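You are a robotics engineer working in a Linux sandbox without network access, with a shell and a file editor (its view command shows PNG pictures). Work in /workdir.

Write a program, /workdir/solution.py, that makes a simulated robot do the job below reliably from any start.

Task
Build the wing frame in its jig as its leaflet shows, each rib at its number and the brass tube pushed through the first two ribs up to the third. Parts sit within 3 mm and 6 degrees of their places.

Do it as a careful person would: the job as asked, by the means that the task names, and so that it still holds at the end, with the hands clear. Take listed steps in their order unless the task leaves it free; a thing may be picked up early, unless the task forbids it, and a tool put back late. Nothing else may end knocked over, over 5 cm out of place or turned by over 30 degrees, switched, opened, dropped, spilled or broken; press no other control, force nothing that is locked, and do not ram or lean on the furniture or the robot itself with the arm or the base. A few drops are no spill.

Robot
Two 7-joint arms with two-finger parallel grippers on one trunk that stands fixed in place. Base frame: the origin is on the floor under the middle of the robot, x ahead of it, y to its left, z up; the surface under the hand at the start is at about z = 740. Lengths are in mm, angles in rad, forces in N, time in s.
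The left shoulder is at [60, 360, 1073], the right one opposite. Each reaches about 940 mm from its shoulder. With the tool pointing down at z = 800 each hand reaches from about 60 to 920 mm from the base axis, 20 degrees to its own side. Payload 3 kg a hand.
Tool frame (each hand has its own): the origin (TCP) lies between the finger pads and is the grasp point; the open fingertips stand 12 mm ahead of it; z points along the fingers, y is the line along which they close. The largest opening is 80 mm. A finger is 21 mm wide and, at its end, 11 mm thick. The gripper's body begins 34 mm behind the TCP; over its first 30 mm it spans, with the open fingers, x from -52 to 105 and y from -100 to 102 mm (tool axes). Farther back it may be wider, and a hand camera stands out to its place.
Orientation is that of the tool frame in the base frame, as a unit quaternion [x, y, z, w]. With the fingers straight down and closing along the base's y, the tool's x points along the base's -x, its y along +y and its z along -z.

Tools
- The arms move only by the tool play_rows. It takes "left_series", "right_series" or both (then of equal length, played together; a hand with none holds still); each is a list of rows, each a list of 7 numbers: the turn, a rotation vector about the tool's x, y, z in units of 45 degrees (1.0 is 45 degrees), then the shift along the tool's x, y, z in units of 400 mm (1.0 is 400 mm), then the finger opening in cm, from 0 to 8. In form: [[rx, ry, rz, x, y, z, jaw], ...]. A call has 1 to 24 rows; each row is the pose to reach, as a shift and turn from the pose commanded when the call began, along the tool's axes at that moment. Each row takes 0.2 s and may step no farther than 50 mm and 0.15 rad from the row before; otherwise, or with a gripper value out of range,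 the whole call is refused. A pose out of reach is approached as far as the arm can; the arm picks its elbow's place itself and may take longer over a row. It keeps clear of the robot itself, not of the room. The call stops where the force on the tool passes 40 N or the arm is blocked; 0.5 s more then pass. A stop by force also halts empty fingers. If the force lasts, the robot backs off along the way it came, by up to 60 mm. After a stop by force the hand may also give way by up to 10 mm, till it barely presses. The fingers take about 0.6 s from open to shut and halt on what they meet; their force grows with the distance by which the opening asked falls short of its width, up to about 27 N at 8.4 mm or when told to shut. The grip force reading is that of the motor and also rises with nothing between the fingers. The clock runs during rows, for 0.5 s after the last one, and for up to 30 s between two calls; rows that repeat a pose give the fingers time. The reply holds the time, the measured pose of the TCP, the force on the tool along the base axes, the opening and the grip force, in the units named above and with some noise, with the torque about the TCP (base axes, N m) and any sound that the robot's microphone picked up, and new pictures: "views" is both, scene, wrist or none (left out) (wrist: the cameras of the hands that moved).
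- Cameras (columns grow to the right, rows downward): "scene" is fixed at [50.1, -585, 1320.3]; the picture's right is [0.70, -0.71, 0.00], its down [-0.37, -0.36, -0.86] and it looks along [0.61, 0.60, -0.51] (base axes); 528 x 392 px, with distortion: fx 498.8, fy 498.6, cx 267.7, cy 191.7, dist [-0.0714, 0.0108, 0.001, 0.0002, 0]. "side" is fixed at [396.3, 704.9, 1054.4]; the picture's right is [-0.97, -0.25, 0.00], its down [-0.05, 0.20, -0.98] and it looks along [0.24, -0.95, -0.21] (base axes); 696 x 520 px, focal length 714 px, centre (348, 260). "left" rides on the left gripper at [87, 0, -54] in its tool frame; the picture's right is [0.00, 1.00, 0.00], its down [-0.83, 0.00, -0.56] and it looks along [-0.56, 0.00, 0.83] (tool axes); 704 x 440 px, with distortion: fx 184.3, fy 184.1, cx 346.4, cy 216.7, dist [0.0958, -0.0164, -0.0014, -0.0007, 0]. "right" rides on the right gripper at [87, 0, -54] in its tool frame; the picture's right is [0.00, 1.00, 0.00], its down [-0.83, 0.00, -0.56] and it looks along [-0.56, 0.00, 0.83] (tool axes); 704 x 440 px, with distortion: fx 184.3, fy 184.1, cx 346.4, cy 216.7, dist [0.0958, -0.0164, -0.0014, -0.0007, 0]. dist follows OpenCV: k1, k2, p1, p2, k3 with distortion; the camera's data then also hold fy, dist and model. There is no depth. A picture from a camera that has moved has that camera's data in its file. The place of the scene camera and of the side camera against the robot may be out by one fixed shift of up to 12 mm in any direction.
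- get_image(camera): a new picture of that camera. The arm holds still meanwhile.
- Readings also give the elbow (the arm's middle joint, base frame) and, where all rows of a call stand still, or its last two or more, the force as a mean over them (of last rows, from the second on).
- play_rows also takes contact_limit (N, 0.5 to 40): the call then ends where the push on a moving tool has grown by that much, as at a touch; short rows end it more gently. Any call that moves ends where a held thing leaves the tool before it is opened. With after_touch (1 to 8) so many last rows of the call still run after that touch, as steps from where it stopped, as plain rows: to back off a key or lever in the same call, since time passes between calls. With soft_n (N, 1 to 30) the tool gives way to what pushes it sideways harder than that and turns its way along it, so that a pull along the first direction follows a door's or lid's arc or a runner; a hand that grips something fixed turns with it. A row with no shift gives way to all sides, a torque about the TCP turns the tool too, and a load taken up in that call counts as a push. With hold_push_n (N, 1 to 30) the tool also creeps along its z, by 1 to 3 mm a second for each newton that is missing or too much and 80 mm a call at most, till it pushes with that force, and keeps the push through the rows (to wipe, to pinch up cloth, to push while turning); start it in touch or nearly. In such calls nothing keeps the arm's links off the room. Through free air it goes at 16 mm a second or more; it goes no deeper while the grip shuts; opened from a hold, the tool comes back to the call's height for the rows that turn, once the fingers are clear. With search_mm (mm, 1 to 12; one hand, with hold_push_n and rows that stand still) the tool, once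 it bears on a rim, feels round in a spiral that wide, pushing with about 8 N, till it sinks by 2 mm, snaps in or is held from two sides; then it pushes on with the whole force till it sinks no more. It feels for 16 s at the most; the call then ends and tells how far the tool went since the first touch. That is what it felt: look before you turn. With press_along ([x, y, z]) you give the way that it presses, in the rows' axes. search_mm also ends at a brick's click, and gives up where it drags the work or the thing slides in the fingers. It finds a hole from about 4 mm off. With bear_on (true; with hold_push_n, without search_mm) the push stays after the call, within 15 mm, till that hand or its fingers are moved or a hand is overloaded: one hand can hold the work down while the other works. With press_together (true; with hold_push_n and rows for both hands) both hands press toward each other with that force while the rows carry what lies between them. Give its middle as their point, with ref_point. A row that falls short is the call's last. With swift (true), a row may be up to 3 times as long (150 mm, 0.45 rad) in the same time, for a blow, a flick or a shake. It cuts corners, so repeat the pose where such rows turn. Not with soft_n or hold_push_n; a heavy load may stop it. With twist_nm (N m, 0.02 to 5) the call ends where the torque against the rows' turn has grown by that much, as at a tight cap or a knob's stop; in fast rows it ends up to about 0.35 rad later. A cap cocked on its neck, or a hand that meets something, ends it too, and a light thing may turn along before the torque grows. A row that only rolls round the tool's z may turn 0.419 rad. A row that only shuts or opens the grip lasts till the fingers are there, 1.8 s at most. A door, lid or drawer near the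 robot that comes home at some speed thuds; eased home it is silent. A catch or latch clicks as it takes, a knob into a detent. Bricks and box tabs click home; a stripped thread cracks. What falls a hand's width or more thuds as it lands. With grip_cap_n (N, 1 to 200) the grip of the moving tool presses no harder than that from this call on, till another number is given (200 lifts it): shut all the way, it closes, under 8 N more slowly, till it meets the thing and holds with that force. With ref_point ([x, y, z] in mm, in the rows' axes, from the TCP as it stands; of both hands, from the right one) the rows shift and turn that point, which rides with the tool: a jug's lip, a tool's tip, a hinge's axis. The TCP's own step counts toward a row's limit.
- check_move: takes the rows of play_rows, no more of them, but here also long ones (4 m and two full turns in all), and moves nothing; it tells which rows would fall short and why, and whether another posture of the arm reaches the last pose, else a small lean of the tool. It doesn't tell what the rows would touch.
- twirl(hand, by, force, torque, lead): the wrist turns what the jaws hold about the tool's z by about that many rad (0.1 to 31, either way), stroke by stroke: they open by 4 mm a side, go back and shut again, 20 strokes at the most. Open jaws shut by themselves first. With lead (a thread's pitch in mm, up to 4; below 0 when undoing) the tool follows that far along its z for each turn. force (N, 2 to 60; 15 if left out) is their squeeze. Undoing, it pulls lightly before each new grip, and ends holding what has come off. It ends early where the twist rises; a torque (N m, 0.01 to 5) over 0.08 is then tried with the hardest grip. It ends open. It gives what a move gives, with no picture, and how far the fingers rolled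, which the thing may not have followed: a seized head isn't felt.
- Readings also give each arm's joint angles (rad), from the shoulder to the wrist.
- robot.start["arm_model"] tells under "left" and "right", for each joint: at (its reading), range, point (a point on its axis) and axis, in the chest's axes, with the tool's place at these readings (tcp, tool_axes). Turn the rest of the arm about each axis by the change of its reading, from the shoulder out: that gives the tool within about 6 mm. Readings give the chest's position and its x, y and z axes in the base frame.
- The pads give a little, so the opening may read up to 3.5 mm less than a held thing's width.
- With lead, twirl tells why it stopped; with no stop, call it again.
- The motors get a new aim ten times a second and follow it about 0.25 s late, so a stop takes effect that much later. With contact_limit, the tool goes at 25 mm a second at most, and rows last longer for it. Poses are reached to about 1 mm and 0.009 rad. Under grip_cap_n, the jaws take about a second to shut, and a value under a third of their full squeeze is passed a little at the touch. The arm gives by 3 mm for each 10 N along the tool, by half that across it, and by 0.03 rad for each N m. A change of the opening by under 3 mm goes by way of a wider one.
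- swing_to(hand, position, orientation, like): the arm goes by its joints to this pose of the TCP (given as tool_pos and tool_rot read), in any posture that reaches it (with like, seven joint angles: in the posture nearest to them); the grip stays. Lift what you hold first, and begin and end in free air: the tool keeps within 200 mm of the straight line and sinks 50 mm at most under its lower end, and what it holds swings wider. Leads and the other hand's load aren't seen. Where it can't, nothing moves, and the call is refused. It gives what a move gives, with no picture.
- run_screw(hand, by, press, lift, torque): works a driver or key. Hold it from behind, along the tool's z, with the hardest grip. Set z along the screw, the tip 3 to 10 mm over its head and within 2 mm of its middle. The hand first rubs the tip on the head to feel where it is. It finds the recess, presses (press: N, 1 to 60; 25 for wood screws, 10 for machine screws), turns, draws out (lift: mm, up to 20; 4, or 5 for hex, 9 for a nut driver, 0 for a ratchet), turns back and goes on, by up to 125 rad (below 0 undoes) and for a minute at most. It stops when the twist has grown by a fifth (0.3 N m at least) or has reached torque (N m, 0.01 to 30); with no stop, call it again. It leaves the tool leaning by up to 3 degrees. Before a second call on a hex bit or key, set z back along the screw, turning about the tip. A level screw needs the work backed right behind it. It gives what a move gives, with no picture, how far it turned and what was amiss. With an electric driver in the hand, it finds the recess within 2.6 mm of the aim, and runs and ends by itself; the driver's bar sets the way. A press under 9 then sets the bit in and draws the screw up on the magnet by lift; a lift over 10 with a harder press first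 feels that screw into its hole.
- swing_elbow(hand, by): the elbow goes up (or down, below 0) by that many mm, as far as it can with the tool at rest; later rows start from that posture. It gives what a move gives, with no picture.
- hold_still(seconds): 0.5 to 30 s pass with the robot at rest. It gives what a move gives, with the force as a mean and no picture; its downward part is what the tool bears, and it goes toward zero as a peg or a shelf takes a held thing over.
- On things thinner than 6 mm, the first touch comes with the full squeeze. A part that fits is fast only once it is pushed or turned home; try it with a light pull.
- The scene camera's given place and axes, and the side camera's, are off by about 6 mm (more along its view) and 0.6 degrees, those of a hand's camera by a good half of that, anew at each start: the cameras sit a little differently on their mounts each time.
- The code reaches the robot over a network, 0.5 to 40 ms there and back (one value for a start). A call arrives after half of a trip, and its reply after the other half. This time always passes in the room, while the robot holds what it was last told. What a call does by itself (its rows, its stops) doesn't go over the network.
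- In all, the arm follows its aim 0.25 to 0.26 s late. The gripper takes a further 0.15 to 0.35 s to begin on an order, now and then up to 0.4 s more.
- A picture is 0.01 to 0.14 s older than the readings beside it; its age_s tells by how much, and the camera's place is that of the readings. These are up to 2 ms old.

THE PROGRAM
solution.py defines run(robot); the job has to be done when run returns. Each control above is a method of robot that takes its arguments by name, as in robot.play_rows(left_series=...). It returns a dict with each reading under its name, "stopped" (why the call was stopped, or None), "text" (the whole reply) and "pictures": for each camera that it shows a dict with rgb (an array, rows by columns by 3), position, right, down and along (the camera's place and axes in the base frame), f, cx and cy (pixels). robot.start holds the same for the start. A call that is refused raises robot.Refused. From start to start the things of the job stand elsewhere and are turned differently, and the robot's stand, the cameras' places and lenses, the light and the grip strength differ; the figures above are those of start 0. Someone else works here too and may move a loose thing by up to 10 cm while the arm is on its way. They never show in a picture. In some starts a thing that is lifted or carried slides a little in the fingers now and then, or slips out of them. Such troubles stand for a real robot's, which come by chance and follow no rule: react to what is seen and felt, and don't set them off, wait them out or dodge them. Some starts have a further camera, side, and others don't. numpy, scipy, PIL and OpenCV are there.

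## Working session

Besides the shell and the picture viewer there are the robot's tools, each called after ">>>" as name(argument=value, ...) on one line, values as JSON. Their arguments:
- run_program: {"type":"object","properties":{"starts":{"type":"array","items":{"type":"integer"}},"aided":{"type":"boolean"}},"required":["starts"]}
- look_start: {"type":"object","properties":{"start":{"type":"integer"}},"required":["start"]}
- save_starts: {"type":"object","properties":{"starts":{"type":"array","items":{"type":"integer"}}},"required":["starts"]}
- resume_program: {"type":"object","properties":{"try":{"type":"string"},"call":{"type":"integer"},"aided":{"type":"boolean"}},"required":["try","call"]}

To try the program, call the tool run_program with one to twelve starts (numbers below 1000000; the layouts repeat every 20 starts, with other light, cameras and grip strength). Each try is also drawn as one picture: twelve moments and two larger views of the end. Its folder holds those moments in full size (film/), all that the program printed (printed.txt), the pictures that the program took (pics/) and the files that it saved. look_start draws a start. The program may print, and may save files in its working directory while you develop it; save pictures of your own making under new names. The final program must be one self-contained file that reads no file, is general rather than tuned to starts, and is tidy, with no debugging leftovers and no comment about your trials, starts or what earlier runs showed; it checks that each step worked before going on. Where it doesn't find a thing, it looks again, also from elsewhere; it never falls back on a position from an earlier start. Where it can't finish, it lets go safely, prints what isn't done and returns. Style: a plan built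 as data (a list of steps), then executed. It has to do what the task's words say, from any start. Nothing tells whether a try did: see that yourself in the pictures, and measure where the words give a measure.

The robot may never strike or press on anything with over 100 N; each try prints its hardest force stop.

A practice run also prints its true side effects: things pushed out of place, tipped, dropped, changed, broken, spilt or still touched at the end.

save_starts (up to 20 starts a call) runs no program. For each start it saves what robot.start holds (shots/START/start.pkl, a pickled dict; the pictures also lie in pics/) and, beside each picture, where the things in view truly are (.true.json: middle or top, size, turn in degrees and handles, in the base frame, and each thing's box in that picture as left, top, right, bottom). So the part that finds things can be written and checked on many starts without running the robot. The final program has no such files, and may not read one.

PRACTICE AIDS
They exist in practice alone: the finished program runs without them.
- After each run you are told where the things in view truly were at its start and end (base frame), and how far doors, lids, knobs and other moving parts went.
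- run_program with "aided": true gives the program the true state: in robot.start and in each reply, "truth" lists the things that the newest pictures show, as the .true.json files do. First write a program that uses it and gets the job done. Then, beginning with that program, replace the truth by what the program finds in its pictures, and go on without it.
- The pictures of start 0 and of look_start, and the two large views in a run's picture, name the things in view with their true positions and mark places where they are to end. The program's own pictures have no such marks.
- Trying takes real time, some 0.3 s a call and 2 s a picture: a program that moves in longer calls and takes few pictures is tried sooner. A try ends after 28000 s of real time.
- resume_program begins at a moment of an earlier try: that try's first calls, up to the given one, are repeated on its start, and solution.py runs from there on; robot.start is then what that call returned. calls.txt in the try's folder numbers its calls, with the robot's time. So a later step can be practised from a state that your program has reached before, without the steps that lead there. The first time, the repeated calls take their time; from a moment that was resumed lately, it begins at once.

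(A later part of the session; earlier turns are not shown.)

```bash
cd /workdir; ls; wc -l src/*; cat dev/build.sh; cat src/a_geometry.py src/b_models.py
```

```text
__pycache__
all.txt
dev
pics
runs
shots
solution.py
src
start0
  158 src/a_geometry.py
  175 src/b_models.py
  229 src/c_vision.py
  146 src/d_hand.py
  193 src/e_bench.py
  216 src/f_grip.py
  287 src/g_steps.py
  100 src/h_plan.py
 1504 total
cd /workdir; cat src/*.py dev/notes.py dev/hook.py > solution.py; echo "$1" >> solution.py; python -m py_compile solution.py
"""Builds the model wing frame in its jig, following the leaflet.

Every thing on the bench is modelled as convex pieces. The hand cameras find
the things by fitting those models to the edges in their pictures; the same
models give the clearances for each grip. Lengths are in mm, and angles in
degrees unless they are part of a rotation vector.
"""
import contextlib
import functools
import itertools
from dataclasses import dataclass, replace

import cv2
import numpy as np
from scipy.ndimage import gaussian_filter1d, map_coordinates
from scipy.optimize import linear_sum_assignment
from scipy.spatial import ConvexHull
from scipy.spatial.transform import Rotation


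class Setback(Exception):
    """A step did not work out; it can be tried again after a new look."""


class OutOfReach(Setback):
    """An arm did not get all the way to its goal."""


# ---------------------------------------------------------------- geometry

def pose(shift=(0, 0, 0), **turns):
    """A 4 x 4 pose: the shift, then the named turns (x=, y=, z=) in order."""
    result = np.eye(4)
    for axis, angle in turns.items():
        result[:3, :3] = result[:3, :3] @ cv2.Rodrigues(np.radians(angle) * np.eye(3)["xyz".index(axis)])[0]
    result[:3, 3] = shift
    return result


def twist(six):
    """The pose of a shift and a rotation vector."""
    result = pose(six[:3])
    result[:3, :3] = Rotation.from_rotvec(six[3:]).as_matrix()
    return result


def untwist(frame):
    return np.r_[frame[:3, 3], Rotation.from_matrix(frame[:3, :3]).as_rotvec()]


def inverse(frame):
    result = np.eye(4)
    result[:3, :3] = frame[:3, :3].T
    result[:3, 3] = -frame[:3, :3].T @ frame[:3, 3]
    return result


def apply(frame, points):
    return np.asarray(points, float) @ frame[:3, :3].T + frame[:3, 3]


def moved(frame, shift):
    """The pose shifted along the base axes."""
    return pose(shift) @ frame


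def between(first, second, share):
    """The pose that lies this share of the way from the first to the second."""
    return first @ twist(untwist(inverse(first) @ second) * share)


def heading(frame):
    return np.degrees(np.arctan2(frame[1, 0], frame[0, 0]))


def unit(vectors):
    return vectors / np.maximum(np.linalg.norm(vectors, axis=-1, keepdims=True), 1e-9)


def box(xs, ys, zs):
    return np.array(list(itertools.product(xs, ys, zs)), float)


def prism(outline, ys):
    """An outline in x and z, drawn out along y."""
    return np.array([(x, y, z) for y in ys for x, z in outline], float)


def circle(radius, sides=16):
    angles = np.arange(sides) * 2 * np.pi / sides
    return radius * np.c_[np.cos(angles), np.sin(angles)]


class Shape:
    """Convex pieces, with points sampled along their edges."""

    def __init__(self, pieces, spacing=2.5):
        faces, samples = [], []
        for corners in pieces:
            planes = []
            for plane in ConvexHull(corners).equations:
                if not any(np.allclose(plane, known, atol=1e-5) for known in planes):
                    planes.append(plane)
            planes = np.array(planes)
            faces.append(planes)
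            touching = np.abs(corners @ planes[:, :3].T + planes[:, 3]) < 1e-3
            for a, b in itertools.combinations(range(len(corners)), 2):
                shared = np.flatnonzero(touching[a] & touching[b])
                if len(shared) == 2:
                    edge = corners[b] - corners[a]
                    length = np.linalg.norm(edge)
                    count = int(np.clip(length / spacing, min(3, np.ceil(length / 1.5)), 60))
                    samples += [np.vstack([corners[a] + edge * (i + 0.5) / count, edge / length,
                                           planes[shared, :3]]) for i in range(count)]
        samples = np.array(samples)
        self.points, self.tangents, self.normals = samples[:, 0], samples[:, 1], samples[:, 2:]
        self.planes = np.tile([0.0, 0, 0, -1], (len(faces), max(map(len, faces)), 1))
        for row, planes in zip(self.planes, faces):
            row[:len(planes)] = planes
        self.corners = np.vstack(pieces)
        self.low, self.high = self.corners.min(0), self.corners.max(0)
        self.centres = np.array([(p.min(0) + p.max(0)) / 2 for p in pieces])
        self.radii = np.array([np.linalg.norm(np.ptp(p, axis=0)) / 2 for p in pieces])

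    def hit(self, origin, rays):
        """How far each ray goes before it meets the shape (inf if it misses)."""
        towards = self.centres - origin
        aside = np.sum(towards ** 2, 1) - (rays @ towards.T) ** 2
        ray, piece = np.nonzero(aside < self.radii ** 2)
        planes = self.planes[piece]
        rate = np.einsum("ijk,ik->ij", planes[..., :3], rays[ray]) + 1e-12
        crossing = -(planes[..., :3] @ origin + planes[..., 3]) / rate
        enter = np.where(rate < 0, crossing, -np.inf).max(1)
        leave = np.where(rate > 0, crossing, np.inf).min(1)
        met = (enter < leave) & (enter > 0)
        distance = np.full(len(rays), np.inf)
        np.minimum.at(distance, ray[met], enter[met])
        return distance

    def clearance(self, points, limit):
        """About how far the nearest of the points is outside the shape, up to the limit."""
        points = points[np.all((points > self.low - limit) & (points < self.high + limit), axis=1)]
        apart = np.linalg.norm(points[:, None] - self.centres, axis=2) - self.radii
        point, piece = np.nonzero(apart < limit)
        planes = self.planes[piece]
        outside = np.einsum("ijk,ik->ij", planes[..., :3], points[point]) + planes[..., 3]
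        outside[~planes[..., :3].any(2)] = -np.inf
        return outside.max(1).min(initial=limit)


def distance(first, first_pose, second, second_pose, limit):
    """About how far two shapes are apart, up to the limit; below 0 they overlap."""
    into = inverse(second_pose) @ first_pose
    corners = apply(into, first.corners)
    if np.any(corners.min(0) > second.high + limit) or np.any(corners.max(0) < second.low - limit):
        return limit
    return min(second.clearance(apply(into, first.points), limit),
               first.clearance(apply(inverse(into), second.points), limit))


# ---------------------------------------------------------------- the kit
#
# The jig's frame lies on its plan sheet: x runs from the leading to the
# trailing edge and y from the tip to the root. A part's frame has x along its
# length, from nose to tail or from tip to root, and y across it.

TABLE = 740.0
BOARD = 14.2
SEAT = 12.7
SPAR_X = -33.5
RIB_YS = 160.0 - 44.0 * np.arange(7)
STRIP_HALF = 147.0
STRIP_Y = 16.8
WEB_TOP = 13.8
TUBE_HOLE = (22.0, 0.0, 9.0)
TUBE_HALF = 50.0
SLOTS = 32.0 * np.arange(-3, 4)

# Colour mixes in which a thing stands out from its surroundings.
WOOD = (1.0, 0.0, -1.0)
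DARK = (-0.3, -0.6, -0.1)
GREY = (0.4, -1.0, 0.2)
PAPER = (1.0, -0.9, 0.0)


@dataclass(eq=False)
class Thing:
    name: str
    kind: str
    shape: Shape
    colour: tuple
    home: np.ndarray = None
    bulk: Shape = None
    lines: np.ndarray = None
    stop: float = 0.0
    pose: np.ndarray = None
    last_pose: np.ndarray = None

    def __post_init__(self):
        self.bulk = self.bulk or self.shape

    @property
    def middle(self):
        return apply(self.pose, (self.bulk.low + self.bulk.high) / 2)

    def both_ways(self):
        """Its pose, and that pose turned end for end."""
        return [self.pose, pose(self.middle, z=180) @ moved(self.pose, -self.middle)]

    def forget(self):
        if self.pose is not None:
            self.last_pose, self.pose = self.pose, None


def strip_line(root_x, sweep):
    """The place of a strip that moves by sweep along x from one rib to the next."""
    slope = sweep / 44.0
    return pose((root_x + slope * (STRIP_Y - RIB_YS[0]), STRIP_Y, SEAT), z=-np.degrees(np.arctan(slope)))


LEADING_LINE, SPAR_LINE, TRAILING_LINE = strip_line(-74.2, -2), strip_line(SPAR_X, 0), strip_line(71.35, 6)
# The heights of the stops at the strips' root ends.
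LEADING_STOP, SPAR_STOP, TRAILING_STOP = 8.0, 19.9, 5.8


def cradle(place, half, top):
    """A post with a chamfered slot along its y."""
    outer = half + 3.4
    wall = np.array([(half, 0), (outer, 0), (outer, top), (half + 2, top), (half, top - 2.4)])
    pieces = [box((-outer, outer), (-3.5, 3.5), (-SEAT, 0))]
    pieces += [prism(wall * (side, 1), (-3.5, 3.5)) for side in (-1, 1)]
    return [apply(place, piece) for piece in pieces]


def jig_model():
    posts = [box((-45.4, 14.3), (-152.4, -134.5), (0, SEAT))]
    for x, y in itertools.product((-49.5, 11.5), RIB_YS):
        posts += cradle(pose((x, y, SEAT), z=90), 2.44, 7.9)
    for line, half, stop in ((LEADING_LINE, 4.47, LEADING_STOP), (SPAR_LINE, 4.47, SPAR_STOP),
                             (TRAILING_LINE, 8.45, TRAILING_STOP)):
        for y in (138, 50, -82):
            posts += cradle(line @ pose((0, (y - STRIP_Y) / line[1, 1], 0)), half, 5.9)
        x = apply(line, (0, 150.7, 0))[0]
        posts.append(box((x - 4.85, x + 4.85), (164.6, 170.4), (0, SEAT + stop)))
    pins = [box((x - 2.5, x + 2.5), (-146, -141), (SEAT, SEAT + 12)) for x in (-33.5, 2.5)]
    board = box((-96, 96), (-187, 187), (-BOARD, 0))
    printed = [[(x, y, 0), (1, 0, 0)] for k, y in enumerate(RIB_YS) for x in np.arange(-60 + 1.5 * k, 62 - 6.2 * k, 2)]
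    printed += [[(x, y, 0), (0, 1, 0)] for x in (-29.5, -37.5) for y in np.arange(-130, 130, 3)]
    return Thing("jig", "fixture", Shape(posts), DARK, bulk=Shape(posts + pins + [board]), lines=np.array(printed))


def holder_model():
    pieces = [box((-110, 110), (-43, 43), (0, 5))]
    for y in (-32.5, 30):
        ys = (y - 4.5, y + 4.5)
        pieces.append(box((-106, 106), ys, (5, 12)))
        pieces += [box((x + 2.5 * side, x + 6 * side), ys, (12, 19)) for x in SLOTS for side in (-1, 1)]
    return Thing("rib holder", "fixture", Shape(pieces), GREY)


def rack_model():
    pieces = [box((-57.5, 61.5), (-125, 125), (0, 6))]
    pieces += [box((-57.5, 57.5), (y - 4, y + 4), (6, 18)) for y in (-114.5, -35.5, 35.5, 114.5)]
    pieces += [box((x - 1.5, x + 1.5), (y - 4, y + 4), (18, 23)) for x in (-54, -42) for y in (-35.5, 35.5)]
    return Thing("stick holder", "fixture", Shape(pieces), GREY)


def leaflet_model():
    """The leaning card; its frame lies under the middle of its lower edge."""
    card = prism([(0, 4), (150, 265), (152, 265), (2, 4)], (-210, 210))
    stand = prism([(-5, 0), (151, 265), (230, 265), (100, 0)], (-210, 210))
    return Thing("leaflet", "fixture", Shape([card]), PAPER, bulk=Shape([stand]))


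def rib_model(k):
    nose, tail, notch = -35.7 + 2 * k, 96.0 - 6 * k, 4.45
    front = [(nose + 1.2, 0), (nose, 1.2), (-notch, 0)]
    front += [(nose + (-notch - nose) * share, z) for share, z in ((0, 10), (0.25, 13.8), (0.6, 17.3), (1, 20.3))]
    rear = [(tail - 1.2, 0), (tail, 1.2), (notch, 0)]
    rear += [(notch + (tail - notch) * share, z) for share, z in ((0, 20.1), (0.27, 18.6), (0.6, 13.4), (1, 5))]
    pieces = [prism(front, (-2, 2)), prism(rear, (-2, 2)), box((-notch - 1, notch + 1), (-2, 2), (6.15, WEB_TOP))]
    return Thing(f"rib {k + 1}", "rib", Shape(pieces), WOOD, home=pose((SPAR_X, RIB_YS[k], SEAT)))


def strip_model(name, section, line, stop):
    corners = apply(pose(z=-90), prism(section, (-STRIP_HALF, STRIP_HALF)))
    return Thing(name, "strip", Shape([corners]), WOOD, home=line @ pose(z=90), stop=stop)


def block_model():
    profile = [(0.02, 0), (0, 3.4), (0, 10.1), (0.14, 18), (0.31, 19.7), (0.51, 18.4), (1, 2.8), (1, 0)]
    sections = [(15, -51.4, 51.7, 1), (-3.1, -47.3, 48.5, 0.95), (-13.5, -36.7, 37.5, 0.7), (-15.1, -29.9, 29.8, 0.59)]
    corners = [(nose + (tail - nose) * share, y, z * scale) for y, nose, tail, scale in sections for share, z in profile]
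    return Thing("tip block", "block", Shape([np.array(corners)]), WOOD, home=pose((-12.8, -145.4, SEAT)))


def tube_model():
    corners = np.vstack([prism(circle(4), (2 - TUBE_HALF, TUBE_HALF - 2)), prism(circle(3), (-TUBE_HALF, TUBE_HALF))])
    home = pose((SPAR_X, RIB_YS[2] + 2 + TUBE_HALF, SEAT)) @ pose(TUBE_HOLE, z=90)
    return Thing("tube", "tube", Shape([apply(pose(z=-90), corners)]), WOOD, home=home)


def kit():
    spar = [(-3.2, 0), (-4, 0.8), (-4, 5.2), (-3.2, 6), (3.2, 6), (4, 5.2), (4, 0.8), (3.2, 0)]
    leading = [(-3, 0), (4, 0), (4, 10), (0, 8.7), (-3, 6.8), (-4, 3.5), (-4, 1.2)]
    trailing = [(-8, 0), (8, 0), (8, 1.9), (-8, 5.5)]
    things = [jig_model(), holder_model(), rack_model(), leaflet_model(),
              strip_model("trailing edge", trailing, TRAILING_LINE, TRAILING_STOP),
              strip_model("leading edge", leading, LEADING_LINE, LEADING_STOP),
              strip_model("lower spar", spar, SPAR_LINE, SPAR_STOP),
              strip_model("upper spar", spar, moved(SPAR_LINE, (0, 0, WEB_TOP)), SPAR_STOP - WEB_TOP),
              *map(rib_model, range(7)), block_model(), tube_model()]
    return {thing.name: thing for thing in things}


@functools.lru_cache(maxsize=None)
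def gripper_shape(opening):
    """Fingers, body, camera and wrist in the tool's frame, for a whole-numbered opening."""
    pieces = [box((-half, half), side * (opening / 2 + np.array([0, thick])), zs) for side in (-1, 1)
              for half, thick, zs in ((10.9, 11.9, (-3.7, 12)), (12.1, 22.7, (-20, -3.7)), (12.1, 29, (-34, -20)))]
    pieces.append(box((-34, 34), (-101, 101), (-105, -33)))
    pieces.append(box((-52, 87), (-24, 24), (-105, -44)))
    pieces.append(prism(circle(20, 8) + (87, -54), (-22, 22)))
    pieces.append(box((-52, 52), (-52, 52), (-230, -105)))
    return Shape(pieces, spacing=6.0)


def fingers_as_seen(opening):
    """The fingers' pads and shanks as the camera sees them."""
    pad = [(0, 10), (14, 10), (16, -9), (0, -9)]
    shank = [(5, -6), (17, -4), (28, -22), (28, -40), (12, -40), (12, -22)]
    return [np.array([(x, side * (opening / 2 + y), z) for x in (-11, 11) for y, z in outline])
            for side in (-1, 1) for outline in (pad, shank)]
```

```bash
cd /workdir; cat src/c_vision.py
```

```text
# ---------------------------------------------------------------- vision

class View:
    """One picture of a hand's camera."""

    def __init__(self, hand, picture):
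        self.hand, self.tool = hand, hand.tool
        self.rgb = np.asarray(picture["rgb"], np.float32)
        self.focal = np.array([picture["f"], picture.get("fy", picture["f"])])
        self.centre = np.array([picture["cx"], picture["cy"]])
        self.dist = picture.get("dist", np.zeros(5))
        self.given = pose(picture["position"])
        self.given[:3, :3] = np.transpose([picture["right"], picture["down"], picture["along"]])
        self.clear = np.zeros(self.rgb.shape[:2], np.uint8)
        self.clear[6:-66, 6:-6] = 1
        for piece in fingers_as_seen(hand.gap):
            outline = cv2.convexHull(np.int32(self.project(apply(self.tool, piece)).round()))
            cv2.fillConvexPoly(self.clear, outline, 0)
            cv2.polylines(self.clear, [outline], True, 0, 1 if hand.gap < 40 else 12)

    @property
    def frame(self):
        return self.given @ self.hand.mount_error

    def project(self, points):
        """The pixels of base-frame points; those out of the lens's range land far outside."""
        local = apply(inverse(self.frame), points)
        x, y = np.moveaxis(local[..., :2] / np.maximum(local[..., 2:], 1e-3), -1, 0)
        k1, k2, p1, p2, k3 = self.dist
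        x, y = np.clip(x, -5, 5), np.clip(y, -5, 5)
        r2 = np.minimum(x * x + y * y, 4.5)
        gain = 1 + r2 * (k1 + r2 * (k2 + r2 * k3))
        bent = (x * gain + 2 * p1 * x * y + p2 * (r2 + 2 * x * x), y * gain + p1 * (r2 + 2 * y * y) + 2 * p2 * x * y)
        return np.stack(bent, -1) * self.focal + self.centre

    def usable(self, pixels):
        """Whether the pixels lie in the picture, clear of the gripper."""
        return sample(self.clear, pixels, order=0) > 0

    def classes(self):
        """How much each pixel looks like wood, dark plastic and paper; the gripper's body gives the white."""
        white = np.median(self.rgb[-40:-5, 200:-200], axis=(0, 1))
        rgb = cv2.GaussianBlur(self.rgb, (0, 0), 0.6) / white
        red, green, blue = np.moveaxis(rgb, -1, 0)
        level = rgb.mean(2)
        wood = ramp((red - blue) / (0.4 * level + 0.6), 0.09, 0.22) * ramp(red - green, -0.08, -0.02)
        plain = np.clip(1 - wood - ramp((green - red) / (level + 0.05), 0.1, 0.22), 0, 1)
        light = ramp(level, 0.45, 0.65)
        return np.dstack([wood, plain * (1 - light), plain * light]).astype(np.float32)


def ramp(values, low, high):
    return np.clip((values - low) / (high - low), 0, 1)


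def sample(image, pixels, order=1):
    return map_coordinates(image, [pixels[..., 1], pixels[..., 0]], order=order)


def overhead(views, mix, points):
    """The mix of classes that the views show on a level grid of points, the steep and near views counting most."""
    total, weights = 0.0, 1e-12
    for view in views:
        pixels = view.project(points).astype(np.float32)
        sight = view.frame[:3, 3] - points
        weight = sight[..., 2] ** 4 / np.sum(sight ** 2, -1) ** 3
        weight *= cv2.remap(view.clear, pixels, None, cv2.INTER_NEAREST)
        total += weight * cv2.remap(view.classes @ np.float32(mix), pixels, None, cv2.INTER_LINEAR)
        weights += weight
    return total / weights


def outline_of(points):
    """The lines (normal and offset) round the points as seen from above."""
    return ConvexHull(points[:, :2]).equations


def stencil(corners, cell):
    """Points and weights that add up to 1 on a footprint and 0 around it; the ends count as much as the middle."""
    low, high = corners[:, :2].min(0), corners[:, :2].max(0)
    axes = [np.arange(a - 5 * cell, b + 5 * cell, cell / 2) for a, b in zip(low, high)]
    points = np.stack(np.meshgrid(*axes), -1).reshape(-1, 2)
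    lines = outline_of(corners)
    outside = (points @ lines[:, :2].T + lines[:, 2]).max(1)
    long = np.argmax(high - low)
    along = points[:, long] - (low + high)[long] / 2
    beyond = np.abs(along) - (high - low)[long] / 2
    abreast = (points[:, 1 - long] > low[1 - long]) & (points[:, 1 - long] < high[1 - long])
    inside, ring = outside < 0, (outside > 1.5 * cell) & (outside < 4.5 * cell)
    weights = (inside / inside.sum() - (ring & (beyond < 0)) / np.sum(ring & (beyond < 0))) / 3
    for end in (along < 0, along > 0):
        within, past = inside & end & (beyond > -4 * cell), ring & end & abreast & (beyond > 0)
        weights += (within / within.sum() - past / past.sum()) / 3
    return points[weights != 0], weights[weights != 0]


def search(views, corners, mix, centre, span, yaws, cell=1.5, taken=()):
    """The best place (score, pose) for a footprint within the span of the centre, whose z is the height to look at.

    The outlines in taken belong to other things and are blanked out.
    """
    points, weights = stencil(corners, cell)
    radius = int(np.linalg.norm(points, axis=1).max() / cell) + 2
    counts = np.ceil(np.broadcast_to(span, 2) / cell).astype(int)
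    xs, ys = (middle + cell * np.arange(-count - radius, count + radius + 1) for middle, count in zip(centre, counts))
    grid = np.stack(np.broadcast_arrays(xs[None], ys[:, None], centre[2]), -1)
    seen = overhead(views, mix, grid).astype(np.float32)
    for other in taken:
        outline = cv2.convexHull(np.int32(((other[:, :2] - (xs[0], ys[0])) / cell).round()))
        cv2.fillConvexPoly(seen, outline, 0)
        cv2.polylines(seen, [outline], True, 0, 2)
    best = (-np.inf, None)
    for yaw in yaws:
        cells = np.int32((points @ pose(z=yaw)[:2, :2].T / cell).round()) + radius
        kernel = np.zeros((2 * radius + 1,) * 2, np.float32)
        np.add.at(kernel, (cells[:, 1], cells[:, 0]), weights)
        _, score, _, (column, row) = cv2.minMaxLoc(cv2.matchTemplate(seen, kernel, cv2.TM_CCORR))
        if score > best[0]:
            best = (score, pose(grid[row + radius, column + radius], z=yaw))
    return best


def outline_samples(view, thing, others):
    """The thing's edges that stand out against the background: points and directions across them, in its frame."""
    shape, eye = thing.shape, apply(inverse(thing.pose), view.frame[:3, 3])
    sight = shape.points - eye
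    facing = np.einsum("ijk,ik->ij", shape.normals, unit(sight))
    rim = (facing[:, 0] * facing[:, 1] < 0) & view.usable(view.project(apply(thing.pose, shape.points)))
    points, sight = shape.points[rim], sight[rim]
    across = unit(np.cross(shape.tangents[rim], sight))
    across *= np.sign(np.einsum("ik,ijk->i", across, shape.normals[rim]))[:, None]
    depth = np.linalg.norm(sight, axis=1)
    pixel = across * depth[:, None] / (1.2 * view.focal[0])
    free = np.isfinite(shape.hit(eye, unit(sight - 1.2 * pixel)))
    for steps in (0.3, 2.5):
        free &= np.isinf(shape.hit(eye, unit(sight + steps * pixel)))
    free &= shape.hit(eye, unit(sight - 0.05 * pixel)) > depth - 1.5
    points, across, tangents, pixel, depth = (a[free] for a in (points, across, shape.tangents[rim], pixel, depth))
    free = np.ones(len(points), bool)
    for other in others:
        into = inverse(other.pose) @ thing.pose
        for steps in (-2, 2.5):
            met = other.bulk.hit(apply(into, eye), unit(points + steps * pixel - eye) @ into[:3, :3].T)
            free &= np.isinf(met) if other.colour == thing.colour and steps > 0 else met > depth - 1.5
    return points[free], across[free], tangents[free]


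def printed_samples(view, thing, others):
    """The points of the thing's printed lines that nothing covers."""
    points, tangents = thing.lines[:, 0], thing.lines[:, 1]
    across = np.cross(tangents, (0, 0, 1))
    free = view.usable(view.project(apply(thing.pose, points)))
    for other in (thing, *others):
        into = inverse(other.pose) @ thing.pose
        eye = apply(inverse(other.pose), view.frame[:3, 3])
        for side in (-2.5, 2.5):
            sight = apply(into, points[free] + side * across[free]) - eye
            free[free] = other.bulk.hit(eye, unit(sight)) > np.linalg.norm(sight, axis=1) - 1
    return points[free], across[free], tangents[free]


def find_edges(view, thing, samples, reach, printed):
    """Looks across each sample for the picture's edge or line, as far as reach pixels.

    Gives the points that were in sight, the pixels found, the directions across them, and which were found.
    """
    points, across, tangents = samples
    pixels, ahead, aside = (view.project(apply(thing.pose, points + 0.1 * step)) for step in (0, tangents, across))
    normals = unit(ahead - pixels) @ [[0, 1], [-1, 0]]
    normals *= np.sign(np.sum((aside - pixels) * normals, 1))[:, None]
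    seen = view.usable(pixels + 2.5 * normals) & view.usable(pixels - 2.5 * normals)
    points, pixels, normals = points[seen], pixels[seen], normals[seen]
    offsets = np.arange(-reach - 5, reach + 5.1, 0.25)
    profiles = sample(view.rgb @ np.float32(thing.colour), pixels[:, None] + normals[:, None] * offsets[:, None])
    if printed:
        strength, least = -gaussian_filter1d(profiles, 6, order=2) * 36, 1.5
    else:
        strength, least = -gaussian_filter1d(profiles, 3.5, order=1) * 4, 3.5
    peaks = np.zeros_like(strength)
    inner = strength[:, 1:-1]
    peaks[:, 1:-1] = inner * ((inner >= strength[:, :-2]) & (inner > strength[:, 2:]))
    best = np.argmax(peaks * (np.abs(offsets) <= reach) * (1 - 0.5 * np.abs(offsets) / reach), 1).clip(1, len(offsets) - 2)
    before, peak, after = (strength[np.arange(len(best)), best + k] for k in (-1, 0, 1))
    offset = offsets[best] + 0.125 * (before - after) / np.minimum(before - 2 * peak + after, -1e-6)
    return points, pixels + normals * offset[:, None], normals, (peak > least) & (np.abs(offset) <= reach)


def fit(views, thing, spread, others=(), reaches=(6, 3, 2), calibrate=False):
    """Moves the thing's pose till its edges lie on the pictures'; gives the share of them that then do.

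    spread: how far the pose may be off, in mm along and degrees about the thing's axes. With calibrate,
    the views are of one hand and the error of its camera's mount is found as well.
    """
    start, swell = thing.pose, 0.0
    firmness = 1 / np.r_[spread[:3], np.radians(spread[3:]), 0.15, np.r_[5, 5, 5, 0.01, 0.01, 0.01][:6 * calibrate]]
    share = 0.0
    for reach in reaches:
        found = [(view, False, *find_edges(view, thing, outline_samples(view, thing, others), reach, False))
                 for view in views]
        if thing.lines is not None:
            found += [(view, True, *find_edges(view, thing, printed_samples(view, thing, others), reach, True))
                      for view in views]
        for _ in range(4):
            slopes, misses, hits = [], [], []
            for view, printed, points, pixels, normals, good in found:
                placed = apply(thing.pose, points)
                now = view.project(placed)
                slope = np.stack([np.sum((view.project(placed + step) - now) * normals, 1) for step in 0.01 * np.eye(3)], 1) / 0.01
                own, lens = slope @ thing.pose[:3, :3], slope @ view.frame[:3, :3]
                columns = [own, np.cross(points, own), np.full((len(points), 1), 1.0 - printed)]
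                if calibrate:
                    columns += [-lens, -np.cross(apply(inverse(view.frame), placed), lens)]
                slopes.append(np.hstack(columns))
                misses.append(np.sum((pixels - now) * normals, 1) - swell * (not printed))
                hits.append(good)
            slopes, misses, hits = map(np.concatenate, (slopes, misses, hits))
            weights = hits / (1 + (misses / (reach / 4)) ** 2)
            off = np.r_[untwist(inverse(start) @ thing.pose), swell, untwist(views[0].hand.mount_error)[:6 * calibrate]]
            step = np.linalg.solve(slopes.T * weights @ slopes + np.diag(firmness ** 2),
                                   slopes.T @ (weights * misses) - firmness ** 2 * off)
            thing.pose = thing.pose @ twist(step[:6])
            swell += step[6]
            if calibrate:
                views[0].hand.mount_error = views[0].hand.mount_error @ twist(step[7:])
        share = np.sum(hits & (np.abs(misses) < 1.0)) / (len(misses) + 5)
    return share
```

```bash
cd /workdir; cat src/d_hand.py src/e_bench.py
```

```text
# ---------------------------------------------------------------- the hands

DOWN = pose(y=180)
CAMERA = np.array([87.0, 0.0, -54.0])
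WIDE = 80.0
UP = np.array([0.0, 0.0, 1.0])


def tool_pose(place, yaw=0.0, lean=0.0, roll=0.0):
    """Fingers down. At yaw 0 the camera is on the robot's side; lean points the fingers away from it."""
    return pose(place, z=yaw, y=-lean, x=roll) @ DOWN


def camera_pose(place, yaw=0.0, lean=0.0, roll=0.0):
    """The tool's pose that puts its camera at the place."""
    return tool_pose(place, yaw, lean, roll) @ pose(-CAMERA)


class Hand:
    """One arm with its gripper and camera."""

    def __init__(self, robot, side):
        self.robot, self.side = robot, side
        self.sign = 1 if side == "left" else -1
        self.shoulder = np.array([60.0, 360.0 * self.sign, 1073.0])
        self.rest = tool_pose((430, 470 * self.sign, 1010))
        self.mount_error = np.eye(4)
        # What it holds, that part's pose in the tool's frame, and the tool's pose where it was picked up.
        self.load = self.hold = self.origin = None
        self.read(robot.start)
        self.aim, self.jaw = self.tool, WIDE

    def read(self, reply):
        self.tool = pose(reply[f"{self.side}_tool_pos"])
        self.tool[:3, :3] = Rotation.from_quat(reply[f"{self.side}_tool_rot"]).as_matrix()
        self.gap = reply[f"{self.side}_finger_gap"]
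        self.force = np.array(reply.get(f"{self.side}_mean force", reply[f"{self.side}_ft_force"]), float)
        if self.load:
            self.load.pose = self.tool @ self.hold

    def look(self):
        return View(self, self.robot.get_image(camera=self.side)["pictures"][self.side])

    def yaw(self, tool):
        """The tool's yaw, counted within the wrist's travel, and how far that is from the travel's middle."""
        axes = tool @ DOWN
        yaw = np.degrees(np.arctan2(axes[1, 0] - axes[0, 1], axes[0, 0] + axes[1, 1]))
        out = tool[:3, 3] - self.shoulder
        middle = np.degrees(np.arctan2(out[1], out[0])) - 45 * self.sign
        off = (yaw - middle + 180) % 360 - 180
        return middle + off, abs(off)

    def spare_reach(self, tool):
        """How many mm the arm has to spare at this pose; below 0 it is out of reach."""
        out = apply(tool, (0, 0, -207)) - self.shoulder
        along = out @ tool[:3, 2]
        stretch = np.hypot(np.linalg.norm(out - along * tool[:3, 2]) - 88, along)
        return min(713 - stretch, stretch - 260, 4 * (148 - self.yaw(tool)[1]))

    def path(self, start, end, step=40.0, ease=True):
        """Poses for rows from start to end, turning the way that the wrist allows."""
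        yaws = self.yaw(start)[0], self.yaw(end)[0]
        tilts = [pose(z=-yaw) @ moved(tool, -tool[:3, 3]) for yaw, tool in zip(yaws, (start, end))]
        turn = np.radians(abs(yaws[1] - yaws[0])) + np.linalg.norm(untwist(inverse(tilts[0]) @ tilts[1])[3:])
        shift = end[:3, 3] - start[:3, 3]
        rows = max(np.linalg.norm(shift) / step, turn / min(0.13, step / 150))
        count = int(max(1.5 * rows, np.sqrt(20 * rows)) if ease else rows) + 1
        shares = np.arange(1, count + 1) / count
        shares = shares ** 2 * (3 - 2 * shares) if ease else shares
        return [pose(start[:3, 3] + shift * share, z=np.interp(share, (0, 1), yaws)) @ between(*tilts, share)
                for share in shares]

    def play(self, tools, jaw=None, **options):
        """Runs through the poses, one to a row; tells whether a touch stopped it."""
        self.jaw = self.jaw if jaw is None else float(np.clip(jaw, 0, WIDE))
        for first in range(0, len(tools), 24):
            batch = tools[first:first + 24]
            steps = [untwist(inverse(self.aim) @ tool) for tool in batch]
            rows = [[*map(float, step[3:] / (np.pi / 4)), *map(float, step[:3] / 400), self.jaw / 10] for step in steps]
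            reply = self.robot.play_rows(**{f"{self.side}_series": rows}, **options)
            self.read(reply)
            stopped, miss = reply["stopped"], untwist(inverse(batch[-1]) @ self.tool)
            if stopped and "contact_limit" in options and "left the tool" not in stopped:
                start, way = self.aim[:3, 3], (batch[-1] - self.aim)[:3, 3]
                self.aim = between(self.aim, batch[-1], (self.tool[:3, 3] - start) @ way / max(way @ way, 1e-6))
                return True
            if stopped or "hold_push_n" not in options and max(np.linalg.norm(miss[:3]) / 12, np.linalg.norm(miss[3:]) / 0.08) > 1:
                self.aim = self.tool
                note("SHORT", batch[-1], self.tool, self.spare_reach(batch[-1]), reply["text"].split("\n")[0], reply[f"{self.side}_joint angles"])
                raise Setback(f"the {self.side} hand {stopped}") if stopped else OutOfReach(f"the {self.side} hand fell short")
            self.aim = batch[-1]
        return False

    def go(self, *stops, jaw=None, step=40.0):
        tools = [self.aim]
        for stop in stops:
            if not np.allclose(stop, tools[-1], atol=1e-3):
                tools += self.path(tools[-1], stop, step)
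        self.play(tools[1:] + tools[-1:], jaw)
        # Rows count from the robot's own aim, which the readings show only roughly.
        self.aim = between(self.aim, self.tool, 0.3)

    def settle_on(self, goal, tolerance=0.35):
        """Corrects the pose until the readings show it at the goal."""
        self.go(goal, step=12.0)
        for _ in range(6):
            miss = untwist(inverse(goal) @ self.tool)
            if np.hypot(*miss[:2]) < tolerance and abs(miss[2]) < 2 * tolerance and np.abs(miss[3:]).max() < tolerance / 100:
                break
            self.aim = between(self.aim, self.tool, 0.5)
            self.play([goal])

    def feel(self, goal, limit=2.0, step=0.8):
        """Moves slowly toward the goal; tells whether it touched something on the way."""
        return self.play(self.path(self.aim, goal, step, ease=False), contact_limit=limit)

    def bear(self, tools, way, force, **options):
        """Runs through the poses while creeping along the way to keep up that force."""
        self.play(tools, hold_push_n=force, press_along=[*map(float, way @ self.aim[:3, :3])], **options)
        self.aim = self.tool

    def press(self, way, force, far):
        """Creeps along the way, giving to the sides, till that force holds it up; tells whether it did so soon enough."""
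        start = self.tool
        while (self.tool - start)[:3, 3] @ way < far:
            before = self.tool
            self.bear([self.aim] * 4, way, force, soft_n=1)
            note("press", (self.tool - start)[:3, 3], self.force)
            if np.linalg.norm((self.tool - before)[:3, 3]) < 0.25:
                return True
        return False

    def drag(self, shift, force=3.0):
        """Moves level by the shift while bearing down with the force; ends early where the fingers sink."""
        start = self.tool
        for stop in self.path(start, moved(start, shift), 9.0, ease=False):
            sunk = (self.tool - start)[2, 3]
            note("drag", (self.tool - start)[:3, 3], self.force)
            if sunk < -2.5:
                break
            self.bear(self.path(self.aim, moved(stop, sunk * UP), 1.5, ease=False), -UP, force)

    def set_jaw(self, opening, **options):
        self.play([self.aim] * 3, opening, **options)


# ---------------------------------------------------------------- the bench

# How far a thing may be from where it is thought to be: mm along, then degrees about its axes.
STANDING = (10.0, 10.0, 0.005, 0.002, 0.002, 3.0)
LYING = (3.0, 3.0, 0.4, 0.05, 0.02, 2.0)
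ASKEW = (3.0, 3.0, 8.0, 0.3, 8.0, 3.0)
RACK_PLACES = {"trailing edge": 48, "leading edge": 21, "lower spar": -2, "upper spar": -25}
JIG_VIEWS = (((-20, 0, 165), 0, -20), ((-120, 0, 95), 0, 20), ((-70, -50, 120), 40, 0),
             ((-20, -100, 110), 80, 10), ((-20, 100, 110), -80, 10))


class Bench:
    """The two hands, and what is known of the things before them."""

    def __init__(self, robot):
        self.things = kit()
        self.jig, self.holder, self.rack, self.leaflet = (
            self.things[name] for name in ("jig", "rib holder", "stick holder", "leaflet"))
        self.hands = [Hand(robot, "right"), Hand(robot, "left")]
        self.built = []
        self.calibrated = False
        self.shifts = itertools.cycle((0, 35, -25, 70))

    def known(self, *but):
        return [thing for thing in self.things.values() if thing.pose is not None and thing not in but]

    def home(self, part):
        return self.jig.pose @ part.home

    # ---- room to move

    def fits(self, shape, place, margin, *but):
        """Whether the shape, put there, keeps this far from the table and the things."""
        if apply(place, shape.corners)[:, 2].min() < TABLE + min(margin, 0.8):
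            return False
        return all(distance(shape, place, thing.bulk, thing.pose, margin) >= margin for thing in self.known(*but))

    def is_free(self, hand, tool, opening, margin=6.0):
        """Whether the hand, with what it holds, can stand at this pose in free air."""
        return (hand.spare_reach(tool) > -3 and self.fits(gripper_shape(round(opening)), tool, margin, hand.load)
                and (not hand.load or self.fits(hand.load.shape, tool @ hand.hold, margin, hand.load)))

    def travel(self, hand, goal, jaw=None):
        """Takes the hand to the goal by a clear way, after the other one has made room."""
        for other in self.hands:
            if other is not hand and goal is not hand.rest and np.abs(other.aim - other.rest).max() > 20:
                self.travel(other, other.rest)
        opening = hand.gap if jaw is None else max(jaw, hand.gap)
        near = np.linalg.norm((goal - hand.aim)[:3, 3]) < 150
        for height, back in ((0, 0), (835, 0), (890, 0), (950, 0), (950, 70), (1000, 150))[1 - near:]:
            ups = [moved(tool, (0, 0, max(0, height - tool[2, 3]))) for tool in (hand.aim, goal)]
            over = [moved(tool, (-back, 0, 0)) for tool in ups]
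            if all(self.is_free(hand, tool, opening, 4.0) for tool in hand.path(*over, 20, ease=False)):
                if height:
                    hand.go(ups[0], over[0])
                return hand.go(over[1], ups[1], goal, jaw=jaw)
        raise Setback(f"no clear way for the {hand.side} hand")

    # ---- looking

    def look_from(self, hand, tools, enough=99):
        """Pictures from those of the poses that the hand can take."""
        views = []
        for tool in tools:
            if len(views) < enough and hand.spare_reach(tool) > 0 and self.is_free(hand, tool, WIDE):
                with contextlib.suppress(OutOfReach):
                    self.travel(hand, tool, WIDE)
                views.append(hand.look())
        return views

    def place(self, thing, where):
        """Sets a thing's pose; the parts that are built move with the jig."""
        thing.pose = where
        for part in self.built if thing is self.jig else ():
            part.pose = self.home(part)

    def fit(self, views, thing, spread=LYING, reaches=(6, 3, 2), calibrate=False):
        """Refines a thing's pose; gives the share of its edges that the pictures confirm."""
        note("fit?", thing.name, thing.pose)
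        share = fit(views, thing, spread, self.known(thing), reaches, calibrate) if views else 0.0
        self.place(thing, thing.pose)
        note("fit", thing.name, len(views), share, thing.pose)
        return share

    def spot(self, views, thing, places, span, turns, level=0.0, mix=(1, 0, 0), cell=1.5):
        """Searches round each of the places for the thing's footprint, and moves the thing to the best."""
        taken = [apply(other.pose, other.shape.corners) for other in self.known(thing)
                 if other.kind != "fixture" and thing.kind != "fixture"]
        found = []
        for place in places:
            lying = moved(place, -place[:3, 3])
            score, best = search(views, apply(pose(z=-heading(place)) @ lying, thing.bulk.corners), mix,
                                 place[:3, 3] + (0, 0, level), span, heading(place) + np.asarray(turns), cell, taken)
            found.append((score, moved(best, (0, 0, -level)) @ pose(z=-heading(place)) @ lying))
        score, best = max(found, key=lambda item: item[0])
        self.place(thing, best)
        note("spot", thing.name, score, thing.pose)
        return score

    def best_fit(self, views, thing, starts, spread=LYING, reaches=(8, 4, 2)):
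        """Fits the thing from each of the poses, and keeps the best."""
        results = []
        for start in starts:
            self.place(thing, start)
            results.append((self.fit(views, thing, spread, reaches), thing.pose))
        share, best = max(results, key=lambda item: item[0])
        self.place(thing, best)
        return share

    def survey(self):
        """Looks over the whole bench, each time from other places, and finds every thing anew."""
        shift = next(self.shifts)
        views = []
        for hand in self.hands:
            views += self.look_from(hand, [camera_pose((680 - shift, y * hand.sign + shift, 1000), -90 * hand.sign, -22)
                                           for y in (285, 165, 45)])
        for thing in self.things.values():
            thing.forget()
        if not self.calibrated:
            self.find_fixtures(views, 0.0)
            self.calibrate(views)
        self.find_fixtures(views, 0.4)
        loose = [part for part in self.things.values() if part.kind != "fixture" and part not in self.built]
        self.find_ribs(views, [part for part in loose if part.kind == "rib"])
        for part in loose:
            self.find_part(views, part)
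        for fixture in (self.rack, self.holder):
            self.fit(views, fixture, STANDING)

    def find_fixtures(self, views, least_share):
        score = self.spot(views, self.jig, [pose((650, -50, TABLE + BOARD))], (200, 300), range(-90, 90, 2), 0, (0, 0.5, 1), 3)
        if self.best_fit(views, self.jig, self.jig.both_ways(), STANDING, (10, 6, 3)) < least_share or score < 0.25:
            raise Setback("the jig was not found")
        behind = pose(apply(self.jig.pose, (180, 0, -BOARD)))
        self.spot(views, self.rack, [behind], 120, range(-30, 31, 2), 4, (0.5, 1, 0), 2)
        self.fit(views, self.rack, STANDING)
        self.spot(views, self.holder, [pose((620, 150, TABLE))], (170, 230), range(-90, 90, 2), 5, (0.5, 1, 0), 2)
        self.fit(views, self.holder, STANDING)
        foot = box((0, 12), (-210, 210), (0, 1))
        self.leaflet.pose = search(views, foot, (0.3, 0, 1), apply(self.rack.pose, (80, 90, 0)), (100, 130), range(-15, 16), 2)[1]
        self.fit(views, self.leaflet, STANDING, (12, 8, 4, 2))

    def calibrate(self, overview):
        """Finds how each hand's camera sits on its mount, from pictures of the jig."""
        for hand in self.hands[::-1]:
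            middle = self.jig.pose @ pose((0, 20 + 80 * hand.sign, 0))
            overview = overview + self.look_from(hand, [middle @ camera_pose(*view) for view in JIG_VIEWS])
        for hand, spread in zip(self.hands, (STANDING, (0.003,) * 6)):
            views = [view for view in overview if view.hand is hand]
            if self.fit(views, self.jig, spread, (10, 6, 3, 2), calibrate=True) < 0.8:
                raise Setback("the pictures of the jig do not agree")
            note("mount", hand.side, hand.mount_error)
        self.calibrated = True

    def find_ribs(self, views, ribs):
        """Tells by their lengths which rib stands in which slot of the holder."""
        if not ribs:
            return
        views = views + self.look_from(self.hands[1], [
            self.holder.pose @ camera_pose((x, 10, 170), 0, -15) for x in (-70, 0, 60)])
        self.fit(views, self.holder, STANDING)
        choices = []
        for turn in (0, 180):
            slots = [self.holder.pose @ pose(z=turn) @ pose((x, -15.5, 12), z=90) for x in SLOTS]
            scores = np.array([[search(views, rib.shape.corners, (1, 0, 0), slot[:3, 3] + (0, 0, 4), 3, [heading(slot)])[0]
                                for slot in slots] for rib in ribs])
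            pairs = linear_sum_assignment(scores, maximize=True)
            note("ribs", turn, pairs[1], scores[pairs])
            choices.append((scores[pairs].sum(), [slots[k] for k in pairs[1]]))
        for rib, slot in zip(ribs, max(choices, key=lambda choice: choice[0])[1]):
            rib.pose = slot

    def find_part(self, views, part):
        """Looks for a part where it is kept and where it was last; its pose stays unknown if it is at neither."""
        if part.kind == "strip":
            place = self.rack.pose @ pose((RACK_PLACES[part.name], 0, 18), z=90)
            self.spot(views, part, [place], (8, 15), np.arange(-3, 3.1, 0.5), 3)
        elif part.kind == "rib":
            self.spot(views, part, [part.pose], 3, [0], 4)
        elif part.kind == "block":
            self.spot(views, part, [pose((700, 50, z)) for z in (TABLE, TABLE + BOARD)], (220, 330), range(0, 360, 4), 4)
        else:
            places = [self.rack.pose @ pose((-48, 0, z), z=90) for z in (4, 13, 22)]
            self.spot(views, part, places, (70, 120), range(-90, 90, 3))
        starts = part.both_ways() if part.kind == "block" else [part.pose]
        if part.last_pose is not None:
            starts.append(part.last_pose)
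        share = self.best_fit(views, part, starts, ASKEW if part.kind == "tube" else LYING, (6, 3, 2))
        note("found", part.name, share, part.pose)
        if share < 0.6:
            part.pose = None
```

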